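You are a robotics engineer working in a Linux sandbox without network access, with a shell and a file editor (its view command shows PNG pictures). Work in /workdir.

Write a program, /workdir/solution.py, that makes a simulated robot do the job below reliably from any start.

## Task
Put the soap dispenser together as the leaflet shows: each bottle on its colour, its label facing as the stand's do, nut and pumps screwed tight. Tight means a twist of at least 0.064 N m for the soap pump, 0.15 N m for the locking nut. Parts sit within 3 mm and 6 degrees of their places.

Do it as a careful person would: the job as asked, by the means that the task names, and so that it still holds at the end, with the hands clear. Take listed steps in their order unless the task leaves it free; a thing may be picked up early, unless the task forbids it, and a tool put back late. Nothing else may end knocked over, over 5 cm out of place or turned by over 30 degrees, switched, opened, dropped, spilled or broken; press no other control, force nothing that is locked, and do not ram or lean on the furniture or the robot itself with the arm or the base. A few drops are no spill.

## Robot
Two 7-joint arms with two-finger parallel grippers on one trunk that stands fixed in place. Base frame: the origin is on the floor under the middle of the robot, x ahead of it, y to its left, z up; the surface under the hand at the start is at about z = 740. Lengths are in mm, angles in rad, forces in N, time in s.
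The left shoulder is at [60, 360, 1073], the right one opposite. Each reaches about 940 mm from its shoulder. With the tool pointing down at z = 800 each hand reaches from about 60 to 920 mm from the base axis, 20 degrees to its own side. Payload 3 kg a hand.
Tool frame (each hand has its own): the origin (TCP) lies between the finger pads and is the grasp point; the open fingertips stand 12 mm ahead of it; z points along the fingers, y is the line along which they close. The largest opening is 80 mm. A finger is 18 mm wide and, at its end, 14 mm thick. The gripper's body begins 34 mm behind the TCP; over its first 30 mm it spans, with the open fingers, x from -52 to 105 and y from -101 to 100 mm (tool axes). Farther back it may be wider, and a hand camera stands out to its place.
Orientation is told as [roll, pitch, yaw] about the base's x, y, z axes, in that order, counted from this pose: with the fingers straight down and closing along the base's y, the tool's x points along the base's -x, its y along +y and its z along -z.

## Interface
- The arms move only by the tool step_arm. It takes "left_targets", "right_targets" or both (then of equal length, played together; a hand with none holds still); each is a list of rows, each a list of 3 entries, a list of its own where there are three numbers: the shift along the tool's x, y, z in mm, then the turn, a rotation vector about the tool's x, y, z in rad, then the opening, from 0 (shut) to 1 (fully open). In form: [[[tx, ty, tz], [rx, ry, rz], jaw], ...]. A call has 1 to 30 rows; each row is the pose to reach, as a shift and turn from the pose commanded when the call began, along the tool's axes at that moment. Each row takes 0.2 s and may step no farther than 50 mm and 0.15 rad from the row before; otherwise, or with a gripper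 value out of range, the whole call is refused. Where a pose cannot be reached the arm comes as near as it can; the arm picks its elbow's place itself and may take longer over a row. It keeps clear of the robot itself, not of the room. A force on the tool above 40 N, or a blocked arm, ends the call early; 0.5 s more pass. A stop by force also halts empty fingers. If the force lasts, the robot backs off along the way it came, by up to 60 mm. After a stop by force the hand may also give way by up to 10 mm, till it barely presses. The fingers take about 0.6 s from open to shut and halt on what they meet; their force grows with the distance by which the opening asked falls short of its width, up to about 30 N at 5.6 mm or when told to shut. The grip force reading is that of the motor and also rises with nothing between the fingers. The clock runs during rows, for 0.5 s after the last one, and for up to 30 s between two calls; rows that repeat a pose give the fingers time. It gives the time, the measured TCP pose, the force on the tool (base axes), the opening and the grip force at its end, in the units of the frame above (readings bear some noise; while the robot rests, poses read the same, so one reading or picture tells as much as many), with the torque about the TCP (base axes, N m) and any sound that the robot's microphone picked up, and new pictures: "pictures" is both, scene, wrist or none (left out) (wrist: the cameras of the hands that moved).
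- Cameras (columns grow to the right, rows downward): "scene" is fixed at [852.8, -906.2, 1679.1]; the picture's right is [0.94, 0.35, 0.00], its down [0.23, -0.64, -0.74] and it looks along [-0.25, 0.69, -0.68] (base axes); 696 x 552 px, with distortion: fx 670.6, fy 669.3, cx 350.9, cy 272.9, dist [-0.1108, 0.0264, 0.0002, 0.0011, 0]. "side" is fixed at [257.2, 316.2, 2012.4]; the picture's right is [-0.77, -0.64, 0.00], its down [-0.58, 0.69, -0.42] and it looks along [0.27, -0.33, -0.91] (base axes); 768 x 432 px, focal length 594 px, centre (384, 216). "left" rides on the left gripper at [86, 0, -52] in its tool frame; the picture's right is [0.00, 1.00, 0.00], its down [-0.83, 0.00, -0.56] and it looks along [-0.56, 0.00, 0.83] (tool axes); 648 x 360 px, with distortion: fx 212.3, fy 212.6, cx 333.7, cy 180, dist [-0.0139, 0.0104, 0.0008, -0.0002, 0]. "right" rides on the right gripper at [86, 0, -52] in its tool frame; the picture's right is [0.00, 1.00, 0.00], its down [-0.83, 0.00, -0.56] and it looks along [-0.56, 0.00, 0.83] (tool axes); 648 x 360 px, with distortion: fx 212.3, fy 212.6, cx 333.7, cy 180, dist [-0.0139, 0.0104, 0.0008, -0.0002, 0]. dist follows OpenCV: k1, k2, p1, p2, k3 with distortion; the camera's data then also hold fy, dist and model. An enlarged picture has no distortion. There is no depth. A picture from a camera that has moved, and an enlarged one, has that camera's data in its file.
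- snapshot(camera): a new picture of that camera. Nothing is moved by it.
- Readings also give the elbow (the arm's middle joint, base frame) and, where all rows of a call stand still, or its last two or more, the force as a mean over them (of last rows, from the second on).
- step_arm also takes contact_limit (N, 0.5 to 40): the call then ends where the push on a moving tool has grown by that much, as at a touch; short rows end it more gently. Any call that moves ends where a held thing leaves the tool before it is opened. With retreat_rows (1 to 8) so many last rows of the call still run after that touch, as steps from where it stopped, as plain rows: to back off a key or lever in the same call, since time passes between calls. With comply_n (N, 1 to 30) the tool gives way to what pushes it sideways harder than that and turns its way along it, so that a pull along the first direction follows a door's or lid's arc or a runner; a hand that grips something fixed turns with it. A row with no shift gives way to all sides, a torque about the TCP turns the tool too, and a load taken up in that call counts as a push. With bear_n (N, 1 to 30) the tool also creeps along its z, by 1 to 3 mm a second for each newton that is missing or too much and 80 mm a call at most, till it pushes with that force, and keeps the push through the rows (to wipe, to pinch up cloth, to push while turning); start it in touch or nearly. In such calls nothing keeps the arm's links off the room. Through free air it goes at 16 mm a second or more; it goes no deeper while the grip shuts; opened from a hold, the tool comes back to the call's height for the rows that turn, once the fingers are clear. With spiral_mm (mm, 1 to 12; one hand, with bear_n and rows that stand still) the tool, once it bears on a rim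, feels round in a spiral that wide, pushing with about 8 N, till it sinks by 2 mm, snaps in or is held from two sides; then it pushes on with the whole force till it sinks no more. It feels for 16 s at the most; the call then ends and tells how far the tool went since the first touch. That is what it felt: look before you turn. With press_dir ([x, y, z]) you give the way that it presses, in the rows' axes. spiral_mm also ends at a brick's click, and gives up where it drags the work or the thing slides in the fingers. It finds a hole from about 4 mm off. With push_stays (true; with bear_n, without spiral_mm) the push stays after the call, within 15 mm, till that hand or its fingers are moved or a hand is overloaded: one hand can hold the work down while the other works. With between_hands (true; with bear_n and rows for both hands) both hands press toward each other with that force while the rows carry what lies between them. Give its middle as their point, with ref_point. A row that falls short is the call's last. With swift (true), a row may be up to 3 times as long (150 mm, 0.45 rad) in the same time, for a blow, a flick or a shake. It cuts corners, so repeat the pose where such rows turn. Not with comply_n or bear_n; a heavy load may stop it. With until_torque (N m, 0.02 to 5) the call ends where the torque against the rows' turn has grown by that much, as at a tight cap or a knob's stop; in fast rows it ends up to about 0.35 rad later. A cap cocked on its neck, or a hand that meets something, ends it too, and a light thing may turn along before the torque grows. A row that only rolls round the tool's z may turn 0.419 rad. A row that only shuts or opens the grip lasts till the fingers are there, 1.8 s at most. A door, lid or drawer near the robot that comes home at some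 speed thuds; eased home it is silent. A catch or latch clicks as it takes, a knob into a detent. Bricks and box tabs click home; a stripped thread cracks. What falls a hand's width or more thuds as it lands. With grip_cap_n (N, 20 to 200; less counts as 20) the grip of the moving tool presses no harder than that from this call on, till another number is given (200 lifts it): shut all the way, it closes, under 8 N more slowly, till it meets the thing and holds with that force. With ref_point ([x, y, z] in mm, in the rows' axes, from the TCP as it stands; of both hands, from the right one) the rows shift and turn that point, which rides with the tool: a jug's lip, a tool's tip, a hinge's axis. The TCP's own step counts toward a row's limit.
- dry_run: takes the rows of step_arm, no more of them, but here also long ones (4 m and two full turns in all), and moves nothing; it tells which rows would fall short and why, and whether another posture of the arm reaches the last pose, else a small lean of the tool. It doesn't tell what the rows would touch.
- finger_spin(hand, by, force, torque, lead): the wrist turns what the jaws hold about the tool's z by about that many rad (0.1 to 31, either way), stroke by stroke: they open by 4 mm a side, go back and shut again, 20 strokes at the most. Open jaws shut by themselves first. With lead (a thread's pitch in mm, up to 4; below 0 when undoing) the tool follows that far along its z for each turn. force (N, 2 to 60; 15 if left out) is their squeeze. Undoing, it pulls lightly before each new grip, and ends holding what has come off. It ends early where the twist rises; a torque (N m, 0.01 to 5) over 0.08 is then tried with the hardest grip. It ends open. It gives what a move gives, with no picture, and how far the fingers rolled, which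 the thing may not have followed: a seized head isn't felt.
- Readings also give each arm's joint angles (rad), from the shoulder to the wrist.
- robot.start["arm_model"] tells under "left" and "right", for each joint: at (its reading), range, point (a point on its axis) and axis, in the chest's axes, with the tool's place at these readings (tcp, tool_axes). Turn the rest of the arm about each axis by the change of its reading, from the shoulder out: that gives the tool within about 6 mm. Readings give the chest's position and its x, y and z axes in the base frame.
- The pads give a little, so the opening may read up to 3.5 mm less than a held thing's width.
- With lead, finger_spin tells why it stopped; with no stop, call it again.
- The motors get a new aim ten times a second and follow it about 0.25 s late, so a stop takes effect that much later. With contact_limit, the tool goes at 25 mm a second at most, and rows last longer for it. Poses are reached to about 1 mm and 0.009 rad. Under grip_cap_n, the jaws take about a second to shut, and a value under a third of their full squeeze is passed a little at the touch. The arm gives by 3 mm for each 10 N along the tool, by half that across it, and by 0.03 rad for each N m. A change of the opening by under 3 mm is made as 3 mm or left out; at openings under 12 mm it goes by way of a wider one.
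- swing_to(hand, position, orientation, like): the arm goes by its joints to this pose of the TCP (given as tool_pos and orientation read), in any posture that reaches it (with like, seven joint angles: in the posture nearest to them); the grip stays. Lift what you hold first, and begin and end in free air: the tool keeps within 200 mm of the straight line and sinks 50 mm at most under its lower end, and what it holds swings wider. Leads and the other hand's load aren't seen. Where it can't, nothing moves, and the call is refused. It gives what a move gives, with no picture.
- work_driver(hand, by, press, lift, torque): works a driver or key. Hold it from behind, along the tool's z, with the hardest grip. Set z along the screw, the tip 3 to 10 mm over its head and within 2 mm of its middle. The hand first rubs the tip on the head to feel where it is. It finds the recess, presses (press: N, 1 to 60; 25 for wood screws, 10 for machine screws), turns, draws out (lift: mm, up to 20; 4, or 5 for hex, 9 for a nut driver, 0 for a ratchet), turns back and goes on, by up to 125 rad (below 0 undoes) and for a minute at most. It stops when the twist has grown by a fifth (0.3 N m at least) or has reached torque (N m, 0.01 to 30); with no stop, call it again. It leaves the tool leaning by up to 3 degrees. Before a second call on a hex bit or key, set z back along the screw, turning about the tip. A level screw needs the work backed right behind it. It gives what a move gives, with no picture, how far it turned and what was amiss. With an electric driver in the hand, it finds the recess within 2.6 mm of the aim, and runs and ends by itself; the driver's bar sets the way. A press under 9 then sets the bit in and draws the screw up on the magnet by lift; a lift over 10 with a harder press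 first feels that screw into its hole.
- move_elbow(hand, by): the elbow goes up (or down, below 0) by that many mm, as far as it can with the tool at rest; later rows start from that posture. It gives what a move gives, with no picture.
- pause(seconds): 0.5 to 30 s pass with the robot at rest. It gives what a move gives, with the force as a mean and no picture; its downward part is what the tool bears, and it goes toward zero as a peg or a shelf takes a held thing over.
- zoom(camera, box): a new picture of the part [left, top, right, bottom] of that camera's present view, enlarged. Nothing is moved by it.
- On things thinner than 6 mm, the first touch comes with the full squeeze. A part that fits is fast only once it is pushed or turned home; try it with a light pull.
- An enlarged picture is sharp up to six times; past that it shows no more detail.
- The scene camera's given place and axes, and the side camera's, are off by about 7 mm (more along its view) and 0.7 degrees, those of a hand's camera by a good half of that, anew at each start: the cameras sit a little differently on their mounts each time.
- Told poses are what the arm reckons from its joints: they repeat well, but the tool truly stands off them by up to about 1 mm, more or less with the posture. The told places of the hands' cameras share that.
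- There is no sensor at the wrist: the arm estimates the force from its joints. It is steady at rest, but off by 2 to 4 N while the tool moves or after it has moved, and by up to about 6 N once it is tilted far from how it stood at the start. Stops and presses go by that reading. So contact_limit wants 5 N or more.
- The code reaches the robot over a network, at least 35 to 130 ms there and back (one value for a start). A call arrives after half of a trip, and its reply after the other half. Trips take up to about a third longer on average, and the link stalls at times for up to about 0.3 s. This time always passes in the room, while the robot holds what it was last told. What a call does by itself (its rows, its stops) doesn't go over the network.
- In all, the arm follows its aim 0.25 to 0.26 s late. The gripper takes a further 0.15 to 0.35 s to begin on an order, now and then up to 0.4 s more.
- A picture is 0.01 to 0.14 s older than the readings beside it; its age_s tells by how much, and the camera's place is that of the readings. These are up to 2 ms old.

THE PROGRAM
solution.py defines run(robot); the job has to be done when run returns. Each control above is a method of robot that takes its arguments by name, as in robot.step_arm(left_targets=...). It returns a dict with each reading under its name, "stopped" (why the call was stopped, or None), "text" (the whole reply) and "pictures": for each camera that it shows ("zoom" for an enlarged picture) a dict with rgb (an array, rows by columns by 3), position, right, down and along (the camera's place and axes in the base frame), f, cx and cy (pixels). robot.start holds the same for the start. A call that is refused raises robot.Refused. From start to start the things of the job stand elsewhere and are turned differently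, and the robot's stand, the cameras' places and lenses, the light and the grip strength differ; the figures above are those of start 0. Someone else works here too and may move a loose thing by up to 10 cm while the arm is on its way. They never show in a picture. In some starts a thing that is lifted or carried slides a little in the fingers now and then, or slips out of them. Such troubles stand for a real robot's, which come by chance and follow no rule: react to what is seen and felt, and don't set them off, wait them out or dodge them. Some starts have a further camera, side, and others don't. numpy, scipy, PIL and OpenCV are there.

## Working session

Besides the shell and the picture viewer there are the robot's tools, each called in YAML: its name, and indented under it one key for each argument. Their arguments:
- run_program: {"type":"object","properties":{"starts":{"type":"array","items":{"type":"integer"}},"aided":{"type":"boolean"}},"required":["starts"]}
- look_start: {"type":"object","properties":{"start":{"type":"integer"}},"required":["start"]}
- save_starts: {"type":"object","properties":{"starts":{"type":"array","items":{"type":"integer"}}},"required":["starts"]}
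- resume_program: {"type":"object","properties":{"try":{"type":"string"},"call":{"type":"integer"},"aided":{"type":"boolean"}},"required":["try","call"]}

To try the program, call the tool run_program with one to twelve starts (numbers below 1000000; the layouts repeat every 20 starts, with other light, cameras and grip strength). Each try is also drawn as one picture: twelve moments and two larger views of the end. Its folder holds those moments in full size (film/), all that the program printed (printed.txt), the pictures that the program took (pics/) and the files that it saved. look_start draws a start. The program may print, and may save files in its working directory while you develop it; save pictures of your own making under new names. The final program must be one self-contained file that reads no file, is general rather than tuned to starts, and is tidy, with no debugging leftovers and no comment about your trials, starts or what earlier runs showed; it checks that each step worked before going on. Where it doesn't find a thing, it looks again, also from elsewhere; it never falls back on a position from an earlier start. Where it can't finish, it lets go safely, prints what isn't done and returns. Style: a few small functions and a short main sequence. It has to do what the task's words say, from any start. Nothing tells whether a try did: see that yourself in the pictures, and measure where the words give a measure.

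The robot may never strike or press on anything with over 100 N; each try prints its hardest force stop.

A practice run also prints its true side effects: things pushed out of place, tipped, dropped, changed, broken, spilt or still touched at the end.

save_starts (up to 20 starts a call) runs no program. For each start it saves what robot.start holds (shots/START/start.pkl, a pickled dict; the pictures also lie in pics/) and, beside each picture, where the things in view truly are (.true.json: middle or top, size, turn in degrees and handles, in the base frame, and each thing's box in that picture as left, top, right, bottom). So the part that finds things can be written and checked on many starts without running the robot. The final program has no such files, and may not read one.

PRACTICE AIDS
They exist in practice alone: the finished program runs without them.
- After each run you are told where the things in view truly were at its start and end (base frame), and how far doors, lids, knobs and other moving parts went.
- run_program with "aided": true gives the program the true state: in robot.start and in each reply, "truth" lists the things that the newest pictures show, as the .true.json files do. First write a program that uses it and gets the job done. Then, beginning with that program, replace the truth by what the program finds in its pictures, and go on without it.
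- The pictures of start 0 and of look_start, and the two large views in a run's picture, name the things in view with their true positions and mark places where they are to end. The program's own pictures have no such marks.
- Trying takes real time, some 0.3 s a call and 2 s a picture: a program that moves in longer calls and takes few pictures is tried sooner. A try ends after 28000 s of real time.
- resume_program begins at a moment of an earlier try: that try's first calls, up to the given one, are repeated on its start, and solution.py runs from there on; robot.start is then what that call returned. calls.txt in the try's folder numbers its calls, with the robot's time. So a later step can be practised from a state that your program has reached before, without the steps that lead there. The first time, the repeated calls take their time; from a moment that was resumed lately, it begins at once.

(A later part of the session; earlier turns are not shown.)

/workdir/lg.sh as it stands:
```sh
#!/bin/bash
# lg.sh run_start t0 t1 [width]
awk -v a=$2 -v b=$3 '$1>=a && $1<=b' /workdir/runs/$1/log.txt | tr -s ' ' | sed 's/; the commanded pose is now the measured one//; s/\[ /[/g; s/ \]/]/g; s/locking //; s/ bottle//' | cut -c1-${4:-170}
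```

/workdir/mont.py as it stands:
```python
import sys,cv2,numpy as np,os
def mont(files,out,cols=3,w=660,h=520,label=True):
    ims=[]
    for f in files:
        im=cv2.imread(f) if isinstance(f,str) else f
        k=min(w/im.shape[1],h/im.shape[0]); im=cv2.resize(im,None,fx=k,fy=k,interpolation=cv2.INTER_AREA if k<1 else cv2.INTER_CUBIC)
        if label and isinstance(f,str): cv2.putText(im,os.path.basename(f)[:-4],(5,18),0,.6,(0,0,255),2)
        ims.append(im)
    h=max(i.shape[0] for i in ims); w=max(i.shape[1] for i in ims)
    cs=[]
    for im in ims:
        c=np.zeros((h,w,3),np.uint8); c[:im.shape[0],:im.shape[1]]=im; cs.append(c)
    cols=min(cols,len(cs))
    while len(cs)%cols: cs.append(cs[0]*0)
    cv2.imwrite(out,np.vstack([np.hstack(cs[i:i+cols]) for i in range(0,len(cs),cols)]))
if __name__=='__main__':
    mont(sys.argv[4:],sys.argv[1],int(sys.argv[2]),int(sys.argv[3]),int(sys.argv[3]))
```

```bash
cd /workdir && cat rv.py mock.py && ls runs && ls runs/015_start6
```

```text
"""replay views of a run"""
import os
os.environ['OPENBLAS_NUM_THREADS']='1'
import time,sys,pickle,glob
from mont import mont
for f in sorted(glob.glob('/workdir/src/[a-h]_*.py')): exec(compile(open(f).read(),f,'exec'))
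np.set_printoptions(suppress=True,linewidth=200,precision=2)
SH=[LEAFLET,BAR,*BOTTLES.values(),NUT,PUMP,PUMP,PUMP]
class FA:
    def __init__(s,m,d): s.mount,s.d=m,d
    def bodies(s): return [(s.d['tool'],HAND+fingers(s.d['width']))]
class Run:
    def __init__(s,n):
        s.D=pickle.load(open(f'runs/{n}/V.pkl','rb'));s.F=sorted(glob.glob(f'runs/{n}/pics/*_zoom.png'),key=lambda f:int(os.path.basename(f).split('_')[0]));s.S=s.D['stand'];s.n=len(s.D['views'])
    def __getitem__(s,i):
        d=s.D['views'][i];v=View(dict(d,rgb=cv2.imread(s.F[i])[:,:,::-1].copy()),FA(s.D['mounts'][d['hand']],d),d['wide']);v.d=d;return v
    def things(s,i): return [t for t,l in s.D['views'][min(i,s.n-1)]['things']]
    def bodies(s,i,*but): return [(s.S,p) for p in(GROUND,RACK,FRAME)]+[(T,SH[j].solids) for j,(T,l) in enumerate(s.D['views'][i]['things']) if not l and j not in but]
def draw(v,items=(),about=None,half=80,out=300):
    k=out/max(v.rgb.shape);a=cv2.resize(v.rgb[:,:,::-1],None,fx=k,fy=k,interpolation=cv2.INTER_AREA);o=np.zeros(2)+(k-1)/2
    if about is not None:
        l=point(inverse(v.T),about);u=v.project(l)
        k=out/(2*half*v.f/l[2]);o=out/2-k*u
        a=cv2.warpAffine(v.rgb[:,:,::-1],np.array([[k,0,o[0]],[0,k,o[1]]]),(out,out),flags=cv2.INTER_CUBIC)
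    eye=v.T[:3,3]
    for sh,T in items:
        P=carry(T,sh.contour(point(inverse(T),eye))[0]);ok=first_hit(eye,P-eye,[(t,s.solids) for s,t in items]+list(v.hand))>1
        for p in v.project(carry(inverse(v.T),P[ok])):
            if v.shows(p): cv2.circle(a,tuple(np.round((p*k+o)*8).astype(int)),5,(0,0,255),-1,cv2.LINE_AA,3)
    return a
"""kinematic mock: perfect perception, tests planning logic"""
import os
os.environ['OPENBLAS_NUM_THREADS']='1'
import time,sys,pickle,glob,traceback
for f in sorted(glob.glob('src/[a-h]_*.py')): exec(compile(open(f).read(),f,'exec'))
np.set_printoptions(suppress=True,linewidth=200,precision=1)
F=pickle.load(open('found.pkl','rb'));W={}
class Robot:
    class Refused(Exception): pass
    def __init__(s,k):
        s.start=pickle.load(open(f'shots/{k}/start.pkl','rb'));s.t=0
        s.ch={n:Chain(s.start['arm_model'][n],pose(s.start['chest position'])) for n in('left','right')}
        s.q={n:np.array(s.start[n+'_joint angles']) for n in s.ch};s.w={n:80 for n in s.ch};s.tz=0
    def reply(s,stopped=None):
        r=dict(stopped=stopped,text='',time_s=s.t)
        for n in s.ch:
            T=s.ch[n].forward(s.q[n][None])[0][0]
            r.update({n+'_tool_pos':T[:3,3],n+'_orientation':Rotation.from_matrix((T@DOWN)[:3,:3]).as_euler('xyz'),n+'_joint angles':s.q[n],n+'_grip_width':s.w[n],n+'_torque':[0,0,s.tz],n+'_contact_force':[0,0,0]})
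        return r
    def swing_to(s,hand,position,orientation,like):
        b=W['b'];a=b.arms[hand=='right']
        q,room=s.ch[hand].follow(np.array([like]),(pose(position,Rotation.from_euler('xyz',orientation).as_rotvec())@DOWN)[None],20)
        if room[0]<0: raise s.Refused('reach')
        T=s.ch[hand].forward(np.linspace(s.q[hand],q[0],30))[0];P=T[:,:3,3]
        r=risk(*a.balls(T),b.bodies(*[W.get('p')]*bool(a.load))+b.arms[hand=='left'].bodies()).max()
        u=unit(P[-1]-P[0]);dev=length(np.cross(P-P[0],u)).max();sink=min(P[0,2],P[-1,2])-P[:,2].min()
        if r>20 or dev>200 or sink>50: W['o']+=f' SWING(r{r:.0f},d{dev:.0f},s{sink:.0f})'
        s.q[hand]=q[0];s.t+=3;return s.reply()
    def step_arm(s,left_targets=None,right_targets=None,**k):
        n='left' if left_targets else 'right';rows=left_targets or right_targets;T0=s.ch[n].forward(s.q[n][None])[0][0];s.t+=.7
        assert len(rows)<=30
        if 'contact_limit' in k and s.w[n] and rows[0][2]==0: rows=rows[:-1] or rows
        for sh,tu,j in rows:
            T=T0@pose(sh,tu);q,room=s.ch[n].follow(s.q[n][None],T[None],5);s.q[n]=q[0];s.t+=.2
            w=j*80 or W['w'];s.t+=1.*(w!=s.w[n]);s.w[n]=w
            if j: s.tz=0
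            if 'until_torque' in k and T[2,3]<W['seat']: s.tz=.4;return s.reply('the torque grew')
        if room[0]<-.01: W['o']+=f' SHORT({-room[0]*300:.0f})'
        return s.reply()
    def zoom(s,camera,box):
        W['pics']+=1;return dict(s.reply(),pictures={'zoom':s.start['pictures'][camera]})
def stock(s):
    W['b']=s;L=W['L'];s.stand=L[0].copy();s.stand[2,3]=BOARD
    for t,T in zip(s.things,L[1:]): t.T=s.grounded(t.shape,T);t.lost=False
    list(s.survey());return PLACES
Bench.take_stock=stock
def align(shape,views,placed,slack,*a): return np.zeros(len(slack)),.6
def fit(shape,T,*a): return T,.6
def orient(shape,T,*a): return T,1
def spot(s,t,*a): t.lost=False;W['o']+=' SEARCH';return True
Bench.spot=spot
_take,_screw,_withdraw=take,screw,withdraw
def take(b,p,arm,g,*a):
    W.update(w=g.width,p=p);W['o']+=f' {p.name.replace("locking ","")[:2]}:{arm.name[0]}{g.width:.0f}/{np.degrees(np.arccos(-(p.T@g.taking)[2,2].clip(-1,1))):.0f}'+'*'*int(g.off[0]!=0);return _take(b,p,arm,g,*a)
def screw(b,p,seat):
    W.update(w=THREADS[p.shape].width,seat=seat[2,3]+THREADS[p.shape].height,end=seat);W['o']+='|';return _screw(b,p,seat)
def withdraw(b,p,*a):
    p.T=W.pop('end') if 'end' in W else b.grounded(p.shape,p.T);return _withdraw(b,p,*a)
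_mi=Mishap.__init__
def mi(s,*a): _mi(s,*a);W['o']+=f' MISHAP({a[0][:40]})'
Mishap.__init__=mi
def one(k):
    W.update(o=f'{k}',L=F[k%20],pics=0);r=Robot(k%20);t=time.time()
    if k>=20:
        rg=np.random.default_rng(k);W['L']=[pose([rg.choice([655,705,755])-F[k%20][0][0,3],rg.choice([-90,-40,10,60,110])-F[k%20][0][1,3],0])@T for T in F[k%20]];W['o']+=str(W['L'][0][:2,3])
    globals()['print']=lambda *a: W.update(o=W['o']+' '+a[0][:100]*('assembled' not in a[0]))
    try: run(r)
    except Exception: W['o']+=traceback.format_exc()[-700:]
    sys.stdout.write(W['o']+f' sim{r.t:.0f} pics{W["pics"]} cpu{time.time()-t:.0f}\n');sys.stdout.flush()
if __name__=='__main__':
    from multiprocessing import Pool
    Pool(2).map(one,[int(a) for a in sys.argv[1:]] or range(20),1)
002_start7
003_start0
004_start18
005_start18
006_start18
007_start18
008_start18
009_start29
009_start49
009_start69
009_start9
010_start9
011_start9
012_start9
013_start0
013_start1
013_start2
013_start3
013_start4
013_start5
013_start6
013_start7
013_start8
013_start9
014_start10
014_start11
014_start12
014_start13
014_start14
014_start15
014_start16
014_start17
014_start18
014_start19
015_start0
015_start6
015_start7
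V.pkl
calls.txt
film
film.png
log.txt
pics
printed.txt
solution.py
```

```bash
cd /workdir && grep -v '^[0-9]*  \.' runs/015_start6/log.txt | tr -s ' ' | sed 's/\[ /[/g; s/ \]/]/g; s/locking //; s/ bottle//' | grep -E 'INSTALL|MISHAP|plan|screwed' | cut -c1-150
```

```text
38 plan blue stage 40 cpu 0.3 right w42 tilt1>0 off[0. 0. 0. 0. 0. 0.] cost 6.0 to [415. 270.1 761.1] tilt90 yaw-17
38 plan green stage 48 cpu 0.3 left w42 tilt0>0 off[0. 0. 0. 0. 0. 0.] cost 3.5 to [635.1 409.9 790.] tilt0 yaw-60
38 plan bar stage 16 cpu 0.2 right w52 tilt0>0 off[0. 9. 0. 0. 0. 0.] cost 7.2 to [415. 190.1 755.] tilt0 yaw0
38 plan nut stage 48 cpu 0.3 left w24 tilt36>0 off[0. 0. 0. 0. 0. 0.] cost 6.3 to [414.8 -69.9 747.5] tilt0 yaw-120
38 plan pump stage 43 cpu 0.3 right w30 tilt1>0 off[0. 0. 0. 0. 0. 0.] cost 5.2 to [634.6 -390.1 755.] tilt90 yaw-83
38 plan pump stage 40 cpu 0.2 left w30 tilt50>35 off[0. 0. 0. 0. 0. 0.] cost 8.2 to [414.8 -109.9 755.] tilt90 yaw2
38 plan pump stage 39 cpu 0.2 right w30 tilt16>15 off[0. 0. 0. 0. 0. 0.] cost 7.1 to [414.8 -49.9 755.] tilt90 yaw-42
38 plan yellow fit 1 cpu 0.2 right w42 tilt0>0 off[0. 0. 0. 0. 0. 0.] cost 4.2 to [654.9 71.9 811.] tilt0 yaw-0
102 INSTALL yellow True
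102 plan blue fit 1 cpu 0.2 None
102 plan blue stage 48 cpu 0.3 right w42 tilt16>75 off[0. 0. 0. 0. 0. 0.] cost 7.9 to [374.9 70.1 790.] tilt0 yaw60
124 MISHAP stopped (right hand): the held thing left the tool; the commanded pose is now the measured one
149 plan blue fit 1 cpu 0.2 None
149 plan blue stage 48 cpu 1.7 left w42 tilt15>75 off[-0.6 0.4 -0.7 -1.8 -0.7 0.4] cost 8.7 to [515.1 410. 790.] tilt0 yaw-60
188 INSTALL blue False
188 plan blue fit 1 cpu 0.3 left w42 tilt0>0 off[0. 0. 0. 0. 0. 0.] cost 4.5 to [654.9 9.9 811.] tilt0 yaw-0
205 MISHAP stopped in row 3 (left hand): the held thing left the tool; the commanded pose is now the measured one
230 plan blue fit 1 cpu 0.2 left w42 tilt0>0 off[0. 0. 0. 0. 0. 0.] cost 4.8 to [654.9 9.9 811.] tilt0 yaw-0
254 MISHAP stopped (left hand): the held thing left the tool; the commanded pose is now the measured one
261 MISHAP the blue has slipped
331 plan blue fit 1 cpu 0.1 None
331 plan blue stage 48 cpu 1.0 None
331 plan blue stage 40 cpu 0.2 left w42 tilt31>25 off[0. 0. 0. 0. 0. 0.] cost 9.4 to [635.1 409.9 761.5] tilt90 yaw16
374 INSTALL blue False
374 plan blue fit 1 cpu 0.3 None
374 plan blue stage 48 cpu 0.2 left w42 tilt36>55 off[0. 0. 0. 0. 0. 0.] cost 7.1 to [635.1 449.9 790.] tilt0 yaw90
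409 INSTALL blue False
409 plan blue fit 1 cpu 0.4 left w42 tilt1>0 off[0. 0. 0. 0. 0. 0.] cost 3.9 to [654.9 9.9 811.] tilt0 yaw-0
444 INSTALL blue True
444 plan green fit 1 cpu 0.4 left w42 tilt0>0 off[0. 0. 0. 0. 0. 0.] cost 3.7 to [654.8 -52.1 811.] tilt0 yaw-0
478 INSTALL green True
478 plan bar fit 2 cpu 0.2 left w52 tilt0>0 off[-0. -9. -0. 0. 0. 0.] cost 7.1 to [667.9 9.9 864.5] tilt0 yaw-0
521 INSTALL bar True
521 plan nut fit 24 cpu 0.5 left w24 tilt36>0 off[0. 0. 0. 0. 0. 0.] cost 6.2 to [654.8 -108.1 878.1] tilt0 yaw-90
650 screwed nut True TRUE [655.0, -108.0, 873.0] y-123 t0
650 INSTALL nut True
650 plan pump fit 24 cpu 0.2 right w30 tilt16>75 off[0. 0. 0. 0. 0. 0.] cost 12.4 to [654.9 71.9 883.] tilt0 yaw-150
764 screwed pump True TRUE [658.0, 74.0, 850.0] y126 t0
764 INSTALL pump True
764 plan pump fit 24 cpu 0.5 right w30 tilt5>0 off[0. 0. 0. 0. 0. 0.] cost 6.6 to [654.9 9.9 883.] tilt0 yaw-60
773 MISHAP the pump isn't where it was
791 plan pump fit 24 cpu 0.2 right w30 tilt15>75 off[0. 0. 0. 0. 0. 0.] cost 9.9 to [654.9 9.9 883.] tilt0 yaw-120
900 screwed pump True TRUE [657.0, 13.0, 850.0] y147 t0
900 INSTALL pump True
900 plan pump fit 24 cpu 0.2 right w30 tilt16>75 off[0. 0. 0. 0. 0. 0.] cost 14.4 to [654.8 -52.1 883.] tilt0 yaw-120
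1011 screwed pump True TRUE [657.0, -49.0, 850.0] y141 t0
1011 INSTALL pump True
```

```bash
cd /workdir && ./lg.sh 015_start6 521 764 150
```

```text
521 . 400 l step_ 2 [658.6 11. 947.6] F [-0.5 -3.5 -1.4] Tz -0.08 w 60.3 j7 -1.0
521 refit withdraw bar v [159, 160] share 0.76 [669. 10.4 865.8] tilt0 yaw-0 d[-0.6 -0. 1.3] r[0.1 -0.6 0.1] TRUE [656.0, 11.0, 857.0] y-90 t0
521 orient [669. 10.4 865.8] tilt0 yaw-0 sure 1.00
521 INSTALL bar True
521 plan nut fit 24 cpu 0.5 left w24 tilt36>0 off[0. 0. 0. 0. 0. 0.] cost 6.2 to [654.8 -108.1 878.1] tilt0 yaw-90
523 . 402 l step_ 1 [658.6 10.9 947.3] F [-0.6 -3.3 -1.2] Tz -0.08 w 33.3 j7 -1.0
526 . 403 l swing 0 [460. -95.8 950.4] F [2.5 -3.4 -2.5] Tz 0.2 w 33.3 j7 -1.6
526 refit close_in nut v [161] share 0.62 [463.9 -95.5 753.] tilt34 yaw-139 d[-0.6 0.6 -0.1] r[2. 1.9 4.3] TRUE [464.0, -96.0, 754.0] y-170 t34
530 . 405 l step_ 15 [459.9 -95.8 803.2] F [0.6 -4.1 -0.9] Tz 0.22 w 33.3 j7 -1.3
530 refit close_in nut v [161, 162] share 0.66 [463.8 -95.7 753.] tilt34 yaw-137 d[-0.1 -0.2 -0.1] r[-0.7 0.3 1.5] TRUE [464.0, -96.0, 754.0] y-170 t3
530 . 407 l step_ 1 [459.6 -95.8 804.5] F [-0.8 -5.2 0.1] Tz 0.27 w 33.3 j7 -1.3
533 . 408 l step_ 10 contact_limit [459.9 -95.4 758.8] F [0.7 -3. 0.2] Tz 0.26 w 33.3 j7 -1.2
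534 . 409 l step_ 1 [459.8 -95.5 758.9] F [0.7 -3. 0.3] Tz 0.27 w 24.1 j7 -1.2
536 . 410 l step_ 4 [459.6 -95.2 803.9] F [-0.9 -2.4 -3.4] Tz 0.02 w 24.1 j7 -1.3
537 . 411 l step_ 5 [459.9 -95.3 952.1] F [-0.9 -3.2 -2.8] Tz 0.14 w 24.1 j7 -1.6
540 . 412 l swing 0 [655. -108.3 949.5] F [0.5 -3.1 -1.4] Tz 0.02 w 24.1 j7 -1.6
540 inhand nut v 163 share 0.58 [-0.2 -0. 0.4 0.1 0.5 -0.] [654.9 -108.4 942.1] tilt0 yaw-90 TRUE [656.0, -107.0, 943.0] y-118 t0
541 . 414 l step_ 2 [655.2 -108.1 930.6] F [-0.2 -3.6 -1.7] Tz 0.09 w 24.1 j7 -1.6
541 inhand nut v 164 share 0.53 [-0.2 0. -0. 0. 0.4 -0.] [655. -108.4 923.2] tilt0 yaw-90 TRUE [656.0, -107.0, 924.0] y-118 t1
541 stand d[-0.4 -1.3 0.1] r[-0. -0. -0.] share 0.52
542 . 416 l step_ 1 [655. -108.1 930.6] F [-0.2 -3.8 -1.8] Tz 0.08 w 24.1 j7 -1.6
542 . 417 l step_ 1 [654.2 -107. 930.6] F [0.6 -4.3 -0.5] Tz 0.04 w 24.1 j7 -1.6
543 . 418 l step_ 1 [655.1 -108.1 930.2] F [0.9 -3.5 0.6] Tz 0.01 w 24.1 j7 -1.6
547 . 419 l step_ 14 contact_limit [654.6 -108.3 885.3] F [-0.9 -3.7 -0.9] Tz 0.1 w 24.1 j7 -1.6 stopped in row 14 (left hand): the force on the tool 
548 . 420 l step_ 1 [655.5 -107.4 885.5] F [-1.3 -3.8 -1.7] Tz 0.1 w 33.1 j7 -1.6
549 . 421 l step_ 4 [655.2 -107.3 915.] F [0.2 -3.9 -0.4] Tz -0.06 w 33.1 j7 -1.6
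550 . 422 l step_ 1 [655.1 -107.5 935.5] F [-0.4 -3.1 -1.2] Tz -0.02 w 33.1 j7 -1.6
551 . 424 l step_ 1 [655. -107.4 935.7] F [-0.8 -3.3 -1.3] Tz -0.05 w 33.1 j7 -1.6
552 . 425 l step_ 1 [654.9 -107.4 947.1] F [1.2 -3.8 -1.1] Tz -0.01 w 33.1 j7 -1.6
552 refit withdraw nut v [165, 166] share 0.64 [654.4 -108.4 878.3] tilt0 yaw-93 d[0.1 0.3 0.3] r[0.6 0.3 -3.3] TRUE [655.0, -108.0, 879.0] y-117 t0
552 orient [654.4 -108.4 878.3] tilt180 yaw-93 sure 0.27
554 . 427 r step_ 1 [329.9 -560.2 1080.3] F [-0.1 -0.3 -1.1] Tz -0.07 w 40.0 j7 -1.1
557 . 428 l swing 0 [631.7 349. 1094.3] F [0.7 -3.3 -1.2] Tz 0.06 w 33.1 j7 -1.4
560 . 429 l swing 0 [330.7 560.4 1080.4] F [0. -4.6 1.1] Tz 0.02 w 33.1 j7 -1.1
562 . 430 r swing 0 [654.9 -107.7 947.1] F [0.4 0.5 0.4] Tz 0.05 w 40.0 j7 -2.7
562 refit close_in nut v [167] share 0.65 [654.5 -108.2 878.4] tilt1 yaw-91 d[0.1 0.2 0.2] r[-1. -1.5 2.2] TRUE [655.0, -108.0, 879.0] y-117 t0
564 . 432 r step_ 2 [654.1 -109.1 930.9] F [0. -0.8 0.4] Tz 0.06 w 40.0 j7 -2.7
564 refit close_in nut v [167, 168] share 0.71 [654.5 -108.2 878.4] tilt2 yaw-88 d[-0. 0. 0.] r[-0.2 -0.2 2.9] TRUE [655.0, -108.0, 879.0] y-117 t0
564 . 434 r step_ 1 [654.9 -107.9 932.2] F [-0.4 -1.5 0.9] Tz 0.06 w 40.0 j7 -2.8
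565 . 435 r step_ 1 [654.1 -108.8 930.9] F [-1. -0.9 1.3] Tz 0.07 w 40.0 j7 -2.7
566 . 436 r step_ 1 [654.4 -107. 930.9] F [-0.1 -0.1 1.] Tz 0.01 w 40.0 j7 -2.8
568 . 437 r step_ 9 contact_limit [654.7 -108.7 886.9] F [-1.4 0.1 -1.2] Tz -0.08 w 40.0 j7 -2.7
568 orient [654.5 -108.2 878.4] tilt178 yaw-88 sure 0.41
570 . 438 r step_ 1 [654.7 -108.5 886.9] F [-1.6 0.8 -1.] Tz -0.09 w 23.5 j7 -2.7
571 . 439 r step_ 11 until_torque [654.7 -108.5 886.8] F [-0.8 0.9 0.3] Tz 0.01 w 23.5 j7 -2.3 stopped in row 3 (right hand): the torque grew by the a
572 . 440 r step_ 3 [654.7 -108.5 886.8] F [-0.9 -0.4 -0.2] Tz 0.07 w 23.5 j7 -2.1
574 . 441 r step_ 9 until_torque [654.8 -108.5 886.5] F [0.4 0.9 0.9] Tz 0.17 w 23.5 j7 1.3
579 . 442 r step_ 14 [654.6 -108.6 886.7] F [-1.6 2.3 1.] Tz 0.14 w 23.5 j7 -3.0
582 . 443 r step_ 12 until_torque [654.8 -108.4 886.3] F [-1.7 -0.5 1.2] Tz 0.03 w 23.5 j7 1.3
586 . 444 r step_ 14 [654.4 -108.5 885.9] F [0.7 0.7 1.1] Tz -0.01 w 23.5 j7 -3.0
590 . 445 r step_ 12 until_torque [655.1 -108.8 885.3] F [-1.2 0. 2.7] Tz 0.05 w 23.5 j7 1.3
594 . 446 r step_ 14 [655.4 -108.4 884.8] F [-0.2 0.6 -0.2] Tz 0.0 w 23.5 j7 -3.0
598 . 447 r step_ 12 until_torque [654.7 -108.1 884.4] F [1.9 1.7 1.] Tz -0.01 w 23.5 j7 1.3
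602 . 448 r step_ 14 [655. -108.6 884.] F [-0.3 -1.4 -0.7] Tz 0.08 w 23.5 j7 -3.0
606 . 449 r step_ 12 until_torque [654.8 -108.3 883.6] F [-0.1 0.8 0.7] Tz 0.06 w 23.5 j7 1.3
610 . 450 r step_ 14 [654.9 -108.5 882.9] F [0. -2. 0.3] Tz -0.12 w 23.5 j7 -3.0
611 . 451 r step_ 12 until_torque [654.9 -108.5 882.9] F [-0.5 1.3 -0.8] Tz 0.05 w 23.5 j7 -2.5 stopped in row 3 (right hand): the torque grew by the 
612 . 452 r step_ 3 [654.9 -108.5 882.8] F [0.5 -1. 0.4] Tz 0.07 w 23.5 j7 -2.3
615 . 453 r step_ 10 until_torque [655. -108.5 882.6] F [-1.3 -0.2 -1.1] Tz 0.09 w 23.5 j7 1.3
620 . 454 r step_ 14 [654.2 -108.9 882.3] F [1.2 -0.4 0.] Tz 0.04 w 23.5 j7 -3.0
623 . 455 r step_ 12 until_torque [655.2 -109.2 882.] F [1.7 -1.6 -2.2] Tz 0.04 w 23.5 j7 1.3
628 . 456 r step_ 14 [655.2 -108.5 881.3] F [1.3 -0.1 -1.4] Tz -0.05 w 23.5 j7 -3.0
630 . 457 r step_ 12 until_torque [655. -109. 881.1] F [-0.6 -2.6 0.7] Tz -0.01 w 23.5 j7 -1.7 stopped in row 5 (right hand): the torque grew by the a
631 . 458 r step_ 3 [655. -109. 881.1] F [-0.5 0.6 0.3] Tz 0.07 w 23.5 j7 -1.5
634 . 459 r step_ 8 until_torque [654.9 -108.4 880.9] F [-2.5 2.1 -1.] Tz -0.05 w 23.5 j7 1.4
638 . 460 r step_ 14 [654.8 -108.5 880.3] F [0.1 1.8 -1.3] Tz 0.03 w 23.5 j7 -3.0
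639 . 461 r step_ 12 until_torque [655.4 -108.8 880.8] F [2.2 1.2 -0.1] Tz -0.04 w 24.1 j7 -2.3 stopped in row 3 (right hand): the torque grew by the 
640 . 462 r step_ 3 [654.3 -108.4 880.6] F [-0.8 0.2 0.1] Tz 0.06 w 24.4 j7 -2.2
641 . 463 r step_ 10 until_torque [654.5 -108.5 880.6] F [1.6 -0.5 0.] Tz -0.06 w 23.8 j7 -1.9 stopped in row 3 (right hand): the torque grew by the a
642 . 464 r step_ 3 [654.5 -108.2 880.6] F [0.1 -0.7 1.2] Tz 0.12 w 23.5 j7 -1.7
644 . 465 r step_ 9 until_torque [654.6 -108.9 880.8] F [-0.8 -1.4 1.2] Tz 0.05 w 23.8 j7 -0.9 stopped in row 3 (right hand): the torque grew by the a
645 . 466 r step_ 3 [654.8 -108.4 880.8] F [0.5 1.2 -0.6] Tz 0.18 w 24.4 j7 -0.8
646 . 467 r step_ 1 [654.8 -108.4 880.8] F [0.4 1.2 -0.6] Tz 0.0 w 40.3 j7 -0.8
648 . 468 r step_ 4 [654.4 -108.5 910.9] F [0.1 0. -0.1] Tz -0.05 w 40.3 j7 -0.7
648 . 469 r step_ 1 [654.6 -108.3 930.7] F [0.4 0.6 -1.9] Tz 0.0 w 40.3 j7 -0.7
649 . 471 r step_ 1 [654.6 -108.3 930.7] F [0.5 0.6 -1.7] Tz -0.01 w 40.3 j7 -0.7
650 . 472 r step_ 1 [654.7 -107.9 946.5] F [1.1 -0.8 0.2] Tz -0.07 w 40.3 j7 -0.7
650 refit withdraw nut v [169, 170] share 0.73 [654.6 -109. 873.5] tilt178 yaw-90 d[0.1 -0.8 -4.9] r[-0.7 2.6 -2.3] TRUE [655.0, -108.0, 873.0] y-123 
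650 orient [654.6 -109. 873.5] tilt2 yaw-90 sure 0.84
650 screwed nut True TRUE [655.0, -108.0, 873.0] y-123 t0
650 INSTALL nut True
650 plan pump fit 24 cpu 0.2 right w30 tilt16>75 off[0. 0. 0. 0. 0. 0.] cost 12.4 to [654.9 71.9 883.] tilt0 yaw-150
651 . 474 r step_ 1 [654.8 -107.8 946.6] F [1.1 -0.8 0.6] Tz -0.07 w 40.3 j7 -0.7
653 . 475 r swing 0 [486.7 -243.5 948.3] F [2.4 0.9 0.2] Tz 0.04 w 40.3 j7 -0.3
653 refit close_in pump v [171] share 0.67 [486.5 -243.8 765.8] tilt89 yaw-54 d[0.3 0.4 -0.4] r[0.9 -2. -0.3] TRUE [463.0, -258.0, 764.0] y126 t90
656 . 477 r step_ 14 [486.8 -243.2 815.9] F [0.7 0.9 0.] Tz -0.01 w 40.3 j7 -0.2
656 refit close_in pump v [171, 172] share 0.66 [486.7 -244. 765.8] tilt88 yaw-55 d[0.2 -0.2 -0.] r[-1.8 -1.7 -0.1] TRUE [463.0, -258.0, 764.0] y126 t
657 . 479 r step_ 1 [487.6 -243.2 814.5] F [1.1 1.2 -0.4] Tz -0.03 w 40.3 j7 -0.2
658 . 480 r step_ 1 [487.5 -243.2 815.5] F [1.2 1.2 -0.7] Tz -0.03 w 40.3 j7 -0.2
660 . 481 r step_ 10 contact_limit [487.1 -243.4 770.4] F [0.2 1. -1.3] Tz 0.08 w 40.3 j7 -0.1
662 . 482 r step_ 1 [487.2 -243.4 770.4] F [0.3 0.5 -0.8] Tz 0.08 w 29.0 j7 -0.1
663 . 483 r step_ 4 [486.8 -243.5 815.7] F [2.1 0.9 -1.3] Tz -0.06 w 29.0 j7 -0.2
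665 . 484 r step_ 5 [487.2 -243.5 956.3] F [1. 2.3 -0.6] Tz 0.06 w 29.0 j7 -0.2
667 . 485 r swing 0 [595.4 -207.8 1038.2] F [1.6 -0.1 -2.8] Tz 0.03 w 29.0 j7 0.7
669 . 486 r swing 0 [650.9 74.1 1026.5] F [0.6 -3.3 -2.3] Tz 0.27 w 29.0 j7 1.6
669 inhand pump v 173 share 0.67 [-1.2 -0.2 -0.4 -0.1 2.4 0.2] [654.8 71.9 1026.7] tilt2 yaw-150 TRUE [657.0, 75.0, 997.0] y128 t2
671 . 488 r step_ 4 [651.3 73.9 987.1] F [0.8 -2.7 -0.7] Tz 0.21 w 29.0 j7 1.7
672 . 489 r step_ 1 [650.5 74.5 988.2] F [1.1 -3.9 -0.9] Tz 0.29 w 29.0 j7 1.7
672 . 490 r step_ 1 [651.3 73.8 987.2] F [1.2 -4.2 -1.5] Tz 0.38 w 29.0 j7 1.7
672 inhand pump v 174 share 0.68 [-0.2 0. 0.2 -0. -0.1 -0.] [655.4 71.5 987.7] tilt0 yaw-150 TRUE [658.0, 74.0, 958.0] y128 t1
672 stand d[0. 0. 0.] r[-0. -0. -0.] share 0.00
673 . 492 r step_ 1 [650.4 73.5 988.1] F [1.7 -4.5 -1.9] Tz 0.27 w 29.0 j7 1.7
674 . 493 r step_ 1 [651. 74.6 987.7] F [1.1 -5.1 -2.] Tz 0.34 w 29.0 j7 1.7
675 . 494 r step_ 1 [650.5 74.4 986.8] F [1.1 -5.5 -2.2] Tz 0.43 w 29.0 j7 1.7
682 . 495 r step_ 30 contact_limit [651.1 74. 885.] F [-0.2 -4.2 -0.6] Tz 0.42 w 29.0 j7 1.8 stopped in row 30 (right hand): the force on the tool cha
699 . 496 r step_ 3 spiral_mm [653.7 73.3 883.8] F [-2.8 0.7 7.2] Tz 0.51 w 29.0 j7 1.8 the right tool went since the first touch: [2.7, -0.9, -1.1]
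700 . 497 r step_ 1 [654.1 72.8 883.8] F [-0.1 -3.2 0.2] Tz 0.53 w 38.0 j7 1.8
702 . 498 r step_ 4 [630. 82.6 886.4] F [0.5 -4. -1.4] Tz 0.36 w 38.0 j7 1.8
702 . 499 r step_ 1 [629.4 82.8 906.8] F [0.7 -3.9 -1.6] Tz 0.23 w 38.0 j7 1.8
703 . 501 r step_ 1 [629.5 82.8 906.9] F [0.7 -3.7 -1.6] Tz 0.22 w 38.0 j7 1.8
705 . 502 r step_ 5 [629.3 82.6 1029.6] F [1.5 -4.1 -1.1] Tz 0.17 w 38.0 j7 1.7
705 refit withdraw pump v [175, 176] share 0.65 [656.8 71.2 885.6] tilt0 yaw-149 d[-1. 0.2 1.2] r[-0.5 0.5 2.6] TRUE [658.0, 74.0, 856.0] y124 t0
705 orient [656.8 71.2 885.6] tilt0 yaw-140 sure 1.00
706 . 504 l step_ 1 [330.8 560.2 1079.9] F [2. -2.8 0.3] Tz -0.08 w 46.1 j7 -1.1
709 . 505 r swing 0 [565.9 -432.7 1105.1] F [1.5 1.8 -0.4] Tz -0.01 w 38.0 j7 0.3
712 . 506 r swing 0 [329.9 -560.2 1079.7] F [-1.3 -0.6 -0.1] Tz 0.03 w 38.0 j7 -1.1
715 . 507 l swing 0 [568.2 406.1 1065.2] F [0.2 -3.3 -0.5] Tz 0.05 w 46.1 j7 0.0
717 . 508 l swing 0 [657.1 70.8 947.] F [0.1 -3.5 -0.8] Tz -0.02 w 46.1 j7 1.1
717 refit close_in pump v [177] share 0.64 [655.8 73. 883.4] tilt2 yaw-139 d[-1. 1.8 -2.1] r[-0.7 1.1 0.9] TRUE [658.0, 74.0, 856.0] y124 t0
718 . 510 l step_ 2 [655.8 73.2 933.3] F [0.5 -2.9 -0.4] Tz 0.01 w 46.1 j7 1.1
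718 refit close_in pump v [177, 178] share 0.66 [655.9 73. 883.1] tilt2 yaw-139 d[0.1 0.1 -0.3] r[-0. 0.3 -0.3] TRUE [658.0, 74.0, 856.0] y124 t0
721 . 512 l step_ 10 contact_limit [656.9 73.3 888.1] F [-0.6 -2.5 -0.8] Tz 0.09 w 46.1 j7 1.1
721 orient [655.9 73. 883.1] tilt2 yaw-145 sure 1.00
724 . 513 l step_ 1 [656.3 73. 888.4] F [-0.5 -3.6 1.9] Tz 0.11 w 29.3 j7 1.1
727 . 514 l step_ 10 [655.5 73.4 888.3] F [0.4 -4.3 -1.2] Tz -0.04 w 29.3 j7 -1.7
728 . 515 l step_ 7 until_torque [655.8 73.2 888.1] F [-0.5 -3.8 -0.8] Tz 0.03 w 29.3 j7 -1.5 stopped in row 3 (left hand): the torque grew by the amo
730 . 516 l step_ 5 until_torque [655.8 73.6 887.3] F [-0.5 -4.7 -1.2] Tz 0.0 w 29.3 j7 -3.1
734 . 517 l step_ 10 [656. 73.5 887.4] F [1.5 -4.6 -0.2] Tz 0.06 w 29.3 j7 -0.2
736 . 518 l step_ 8 until_torque [656.2 73.3 886.2] F [0. -4.7 -0.4] Tz 0.07 w 29.3 j7 -3.0
739 . 519 l step_ 10 [656.1 73.6 886.] F [0.6 -3.8 0.2] Tz 0.0 w 29.3 j7 -0.2
742 . 520 l step_ 8 until_torque [655.8 73.2 884.7] F [-1.9 -3.2 -0.4] Tz 0.03 w 29.3 j7 -3.0
746 . 521 l step_ 10 [656.1 73.1 884.5] F [-1.3 -3.1 -0.3] Tz -0.02 w 29.3 j7 -0.2
748 . 522 l step_ 8 until_torque [656.2 73.4 883.] F [-1.3 -4.7 1.2] Tz -0.06 w 29.0 j7 -3.1
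752 . 523 l step_ 10 [655.9 73.2 883.] F [-0.2 -2.4 -0.4] Tz 0.05 w 29.0 j7 -0.2
754 . 524 l step_ 8 until_torque [656.4 73.9 882.4] F [0.1 -3.4 0.6] Tz 0.0 w 29.3 j7 -1.7 stopped in row 6 (left hand): the torque grew by the amount
755 . 525 l step_ 3 [656.4 73.5 882.4] F [0.8 -2.5 -1.1] Tz 0.09 w 29.3 j7 -1.8
756 . 526 l step_ 4 until_torque [656.3 73. 882.5] F [-0.6 -7. -2.] Tz 0.07 w 29.6 j7 -2.1 stopped in row 3 (left hand): the torque grew by the amount
757 . 527 l step_ 3 [656.5 72.6 882.5] F [1.7 -4.7 -1.1] Tz 0.09 w 29.6 j7 -2.3
758 . 528 l step_ 3 until_torque [655.7 72.6 882.5] F [0.2 -1.9 0.] Tz -0.11 w 29.3 j7 -2.8 stopped in row 3 (left hand): the torque grew by the amoun
760 . 529 l step_ 3 [656. 72.2 882.6] F [-0.9 -4.1 -0.2] Tz 0.25 w 29.6 j7 -3.0
761 . 530 l step_ 1 [656.4 73.2 882.7] F [-1.3 -3.4 -0.4] Tz 0.0 w 45.5 j7 -3.0
762 . 531 l step_ 4 [655.2 72.7 913.] F [1.2 -3.1 -1.7] Tz -0.11 w 45.5 j7 -3.0
763 . 532 l step_ 1 [655.8 73. 932.8] F [0.8 -3.3 -2.3] Tz -0.06 w 45.5 j7 -3.0
764 . 534 l step_ 1 [655.7 73. 932.6] F [0.9 -3.2 -2.3] Tz -0.06 w 45.5 j7 -3.0
764 . 535 l step_ 1 [655.6 73.1 947.1] F [-0.5 -2.1 -0.2] Tz -0.04 w 45.5 j7 -3.0
764 refit withdraw pump v [179, 180] share 0.59 [653.8 72.6 876.8] tilt1 yaw-143 d[-2.1 -0.4 -6.3] r[0.9 -2.4 1.4] TRUE [658.0, 74.0, 850.0] y126 t0
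764 orient [653.8 72.6 876.8] tilt1 yaw-141 sure 1.00
764 screwed pump True TRUE [658.0, 74.0, 850.0] y126 t0
764 INSTALL pump True
764 plan pump fit 24 cpu 0.5 right w30 tilt5>0 off[0. 0. 0. 0. 0. 0.] cost 6.6 to [654.9 9.9 883.] tilt0 yaw-60
```

View /workdir/runs/015_start6/film.png

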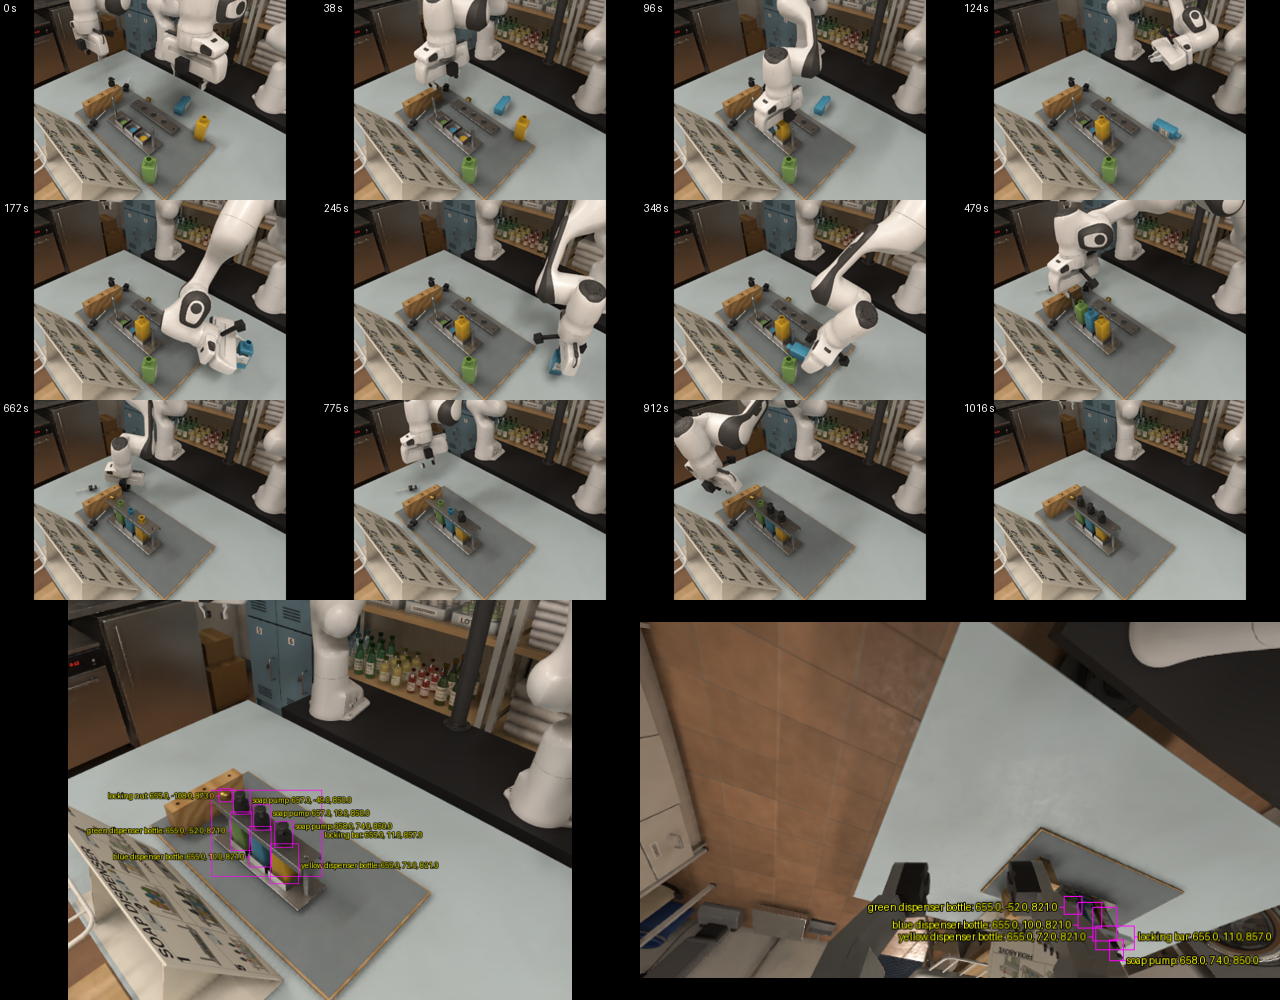

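```bash
cd /workdir && sed -n '416,420p' runs/015_start6/calls.txt | cut -c1-400; ./lg.sh 015_start6 855 900 130 | cut -c1-130
```

```text
416 541.7 s step_arm
417 542.5 s step_arm
418 543.3 s step_arm
419 546.8 s step_arm
420 548.0 s step_arm
855 . 600 l step_ 1 [656. 11. 888.2] F [0.1 -3. 2.3] Tz 0.07 w 29.6 j7 1.4
858 . 601 l step_ 10 [656.6 11. 887.8] F [1.1 -3.2 -0.2] Tz 0.0 w 29.6 j7 -1.4
859 . 602 l step_ 6 until_torque [656.3 11.6 887.7] F [-0.9 -3.3 1.4] Tz -0.06 w 28.7 j7 -1.3 stopped in row 2 (left hand): the to
861 . 603 l step_ 5 until_torque [656.3 11.1 886.8] F [-1.5 -7. 0.7] Tz 0.07 w 28.7 j7 -3.0
865 . 604 l step_ 10 [656.2 11.6 887.] F [-0.4 -2.8 -0.1] Tz -0.15 w 28.7 j7 -0.1
866 . 605 l step_ 8 until_torque [656.4 11.1 886.6] F [-0.4 -3.7 0.] Tz 0.1 w 28.7 j7 -1.0 stopped in row 3 (left hand): the torqu
868 . 606 l step_ 3 [656.3 10.9 886.5] F [-0.6 -2.6 -1.3] Tz -0.05 w 28.7 j7 -1.2
870 . 607 l step_ 5 until_torque [656.1 10.6 885.7] F [-1.3 -4.8 -1.2] Tz -0.02 w 28.7 j7 -3.0
873 . 608 l step_ 10 [656.3 11. 886.4] F [0.1 -3. -0.9] Tz 0.02 w 28.7 j7 -0.1
876 . 609 l step_ 8 until_torque [656.4 10.6 884.7] F [-1.1 -3.2 3.3] Tz -0.03 w 28.7 j7 -3.0
879 . 610 l step_ 10 [656.2 11.2 884.4] F [0.8 -2.2 -1.5] Tz -0.08 w 28.7 j7 -0.1
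882 . 611 l step_ 8 until_torque [656.2 10.3 883.3] F [-0.6 -4.5 -0.2] Tz -0.02 w 28.7 j7 -2.1 stopped in row 7 (left hand): the t
883 . 612 l step_ 3 [656.2 10.1 883.2] F [0.8 -5.2 0.3] Tz 0.0 w 28.7 j7 -2.3
884 . 613 l step_ 3 until_torque [655.7 9.7 882.7] F [-0.7 -2.9 1.8] Tz -0.02 w 28.7 j7 -3.1
888 . 614 l step_ 10 [656.3 9.8 883.3] F [-0.4 -2.8 0.1] Tz 0.01 w 28.7 j7 -0.2
890 . 615 l step_ 8 until_torque [656. 10. 883.] F [1.8 -1.7 0.1] Tz 0.02 w 29.3 j7 -1.2 stopped in row 4 (left hand): the torque 
891 . 616 l step_ 3 [655.9 9.7 883.1] F [-2.2 -2.3 -1.8] Tz 0.11 w 29.3 j7 -1.4
892 . 617 l step_ 5 until_torque [655.1 9.6 883.1] F [-1.2 -3.5 -0.3] Tz 0.0 w 29.3 j7 -1.7 stopped in row 3 (left hand): the torq
893 . 618 l step_ 3 [655. 9.5 883.] F [-0.7 -3.7 1.7] Tz 0.14 w 29.3 j7 -1.9
894 . 619 l step_ 4 until_torque [655.2 9.4 883.1] F [1. -2.2 0.7] Tz 0.01 w 29.3 j7 -2.4 stopped in row 3 (left hand): the torque
895 . 620 l step_ 3 [655. 9.6 882.9] F [-0.6 -3.4 1.1] Tz 0.24 w 29.6 j7 -2.6
896 . 621 l step_ 1 [655.1 9.7 882.9] F [-0.4 -3.3 1.] Tz 0.01 w 46.4 j7 -2.6
898 . 622 l step_ 4 [654.5 9.6 912.9] F [-0.5 -3. -1.] Tz -0.12 w 46.4 j7 -2.6
899 . 623 l step_ 1 [654.7 9.9 933.1] F [1.2 -2.6 -1.1] Tz -0.01 w 46.4 j7 -2.6
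900 . 625 l step_ 1 [654.6 9.7 933.2] F [1.2 -2.5 -1.1] Tz -0.02 w 46.4 j7 -2.6
900 . 626 l step_ 1 [654.9 9.8 947.] F [-0.4 -3.1 -0.8] Tz -0.11 w 46.4 j7 -2.6
900 refit withdraw pump v [200, 201] share 0.59 [653.6 10.2 876.5] tilt1 yaw-122 d[-2.4 -0.9 -6.5] r[1.9 -2.3 0.5] TRUE [657.0, 13
900 orient [653.6 10.2 876.5] tilt1 yaw-121 sure 1.00
900 screwed pump True TRUE [657.0, 13.0, 850.0] y147 t0
900 INSTALL pump True
900 plan pump fit 24 cpu 0.2 right w30 tilt16>75 off[0. 0. 0. 0. 0. 0.] cost 14.4 to [654.8 -52.1 883.] tilt0 yaw-120
```

```bash
cd /workdir && ./lg.sh 015_start6 966 1008 125 | grep ' \. '
```

```text
966 . 670 l step_ 1 [655.8 -51.7 932.9] F [0.4 -3.5 3.1] Tz -0.08 w 46.4 j7 1.6
968 . 671 l step_ 9 contact_limit [655.4 -51.4 888.1] F [-0.9 -2.7 -0.4] Tz 0.0 w 46.4 j7 1.5
970 . 672 l step_ 1 [655.4 -51.4 887.7] F [-0.8 -2.7 -0.3] Tz 0.01 w 29.3 j7 1.5
974 . 673 l step_ 10 [655.6 -51.3 888.] F [-1. -3.8 0.8] Tz 0.08 w 29.3 j7 -1.3
976 . 674 l step_ 6 until_torque [655.3 -51.6 888.1] F [-1.6 -3.8 0.1] Tz -0.01 w 29.3 j7 -1.1 stopped in row 2 (left hand): 
978 . 675 l step_ 6 until_torque [655.5 -51.4 887.3] F [1.5 -3.5 0.2] Tz -0.08 w 29.3 j7 -3.0
981 . 676 l step_ 10 [655.3 -51.2 887.4] F [-0.9 -2.6 -0.9] Tz 0.06 w 29.3 j7 -0.1
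983 . 677 l step_ 8 until_torque [656.3 -51.2 885.6] F [-0.6 -3.6 -0.5] Tz 0.02 w 29.3 j7 -3.0
987 . 678 l step_ 10 [656.5 -51. 885.4] F [0. -2.4 -1.6] Tz 0.0 w 29.3 j7 -0.1
989 . 679 l step_ 8 until_torque [655.8 -51.1 884.2] F [-1.5 -3.3 -2.2] Tz -0.07 w 29.3 j7 -3.0
993 . 680 l step_ 10 [655.5 -50.7 884.4] F [-0.5 -3. -0.1] Tz -0.08 w 29.3 j7 -0.1
995 . 681 l step_ 8 until_torque [655.5 -51.4 883.7] F [-0.2 -2.8 0.7] Tz -0.01 w 29.3 j7 -1.6 stopped in row 5 (left hand): 
996 . 682 l step_ 3 [655.7 -51.6 883.1] F [0.6 -2.4 -0.8] Tz 0.01 w 29.3 j7 -1.8
997 . 683 l step_ 4 until_torque [655.9 -51.6 882.9] F [0.3 -3.1 0.4] Tz 0.03 w 29.3 j7 -3.1
1001 . 684 l step_ 10 [655.7 -51.2 882.7] F [-0.5 -3.6 -0.6] Tz -0.11 w 29.3 j7 -0.2
1003 . 685 l step_ 8 until_torque [655.6 -51.5 882.7] F [1.4 -4.6 -0.8] Tz -0.12 w 29.0 j7 -1.0 stopped in row 3 (left hand):
1004 . 686 l step_ 3 [655.7 -51.3 882.7] F [0. -2.8 1.2] Tz 0.14 w 28.7 j7 -1.2
1005 . 687 l step_ 5 until_torque [655.7 -51.8 882.9] F [-0.1 -2. 0.2] Tz -0.06 w 29.3 j7 -1.8 stopped in row 3 (left hand): 
1006 . 688 l step_ 3 [655.7 -52. 882.9] F [1.4 -4.5 0.7] Tz 0.2 w 29.6 j7 -2.0
1007 . 689 l step_ 1 [655.7 -52. 882.9] F [1.2 -4.1 0.5] Tz -0.04 w 46.4 j7 -2.0
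```

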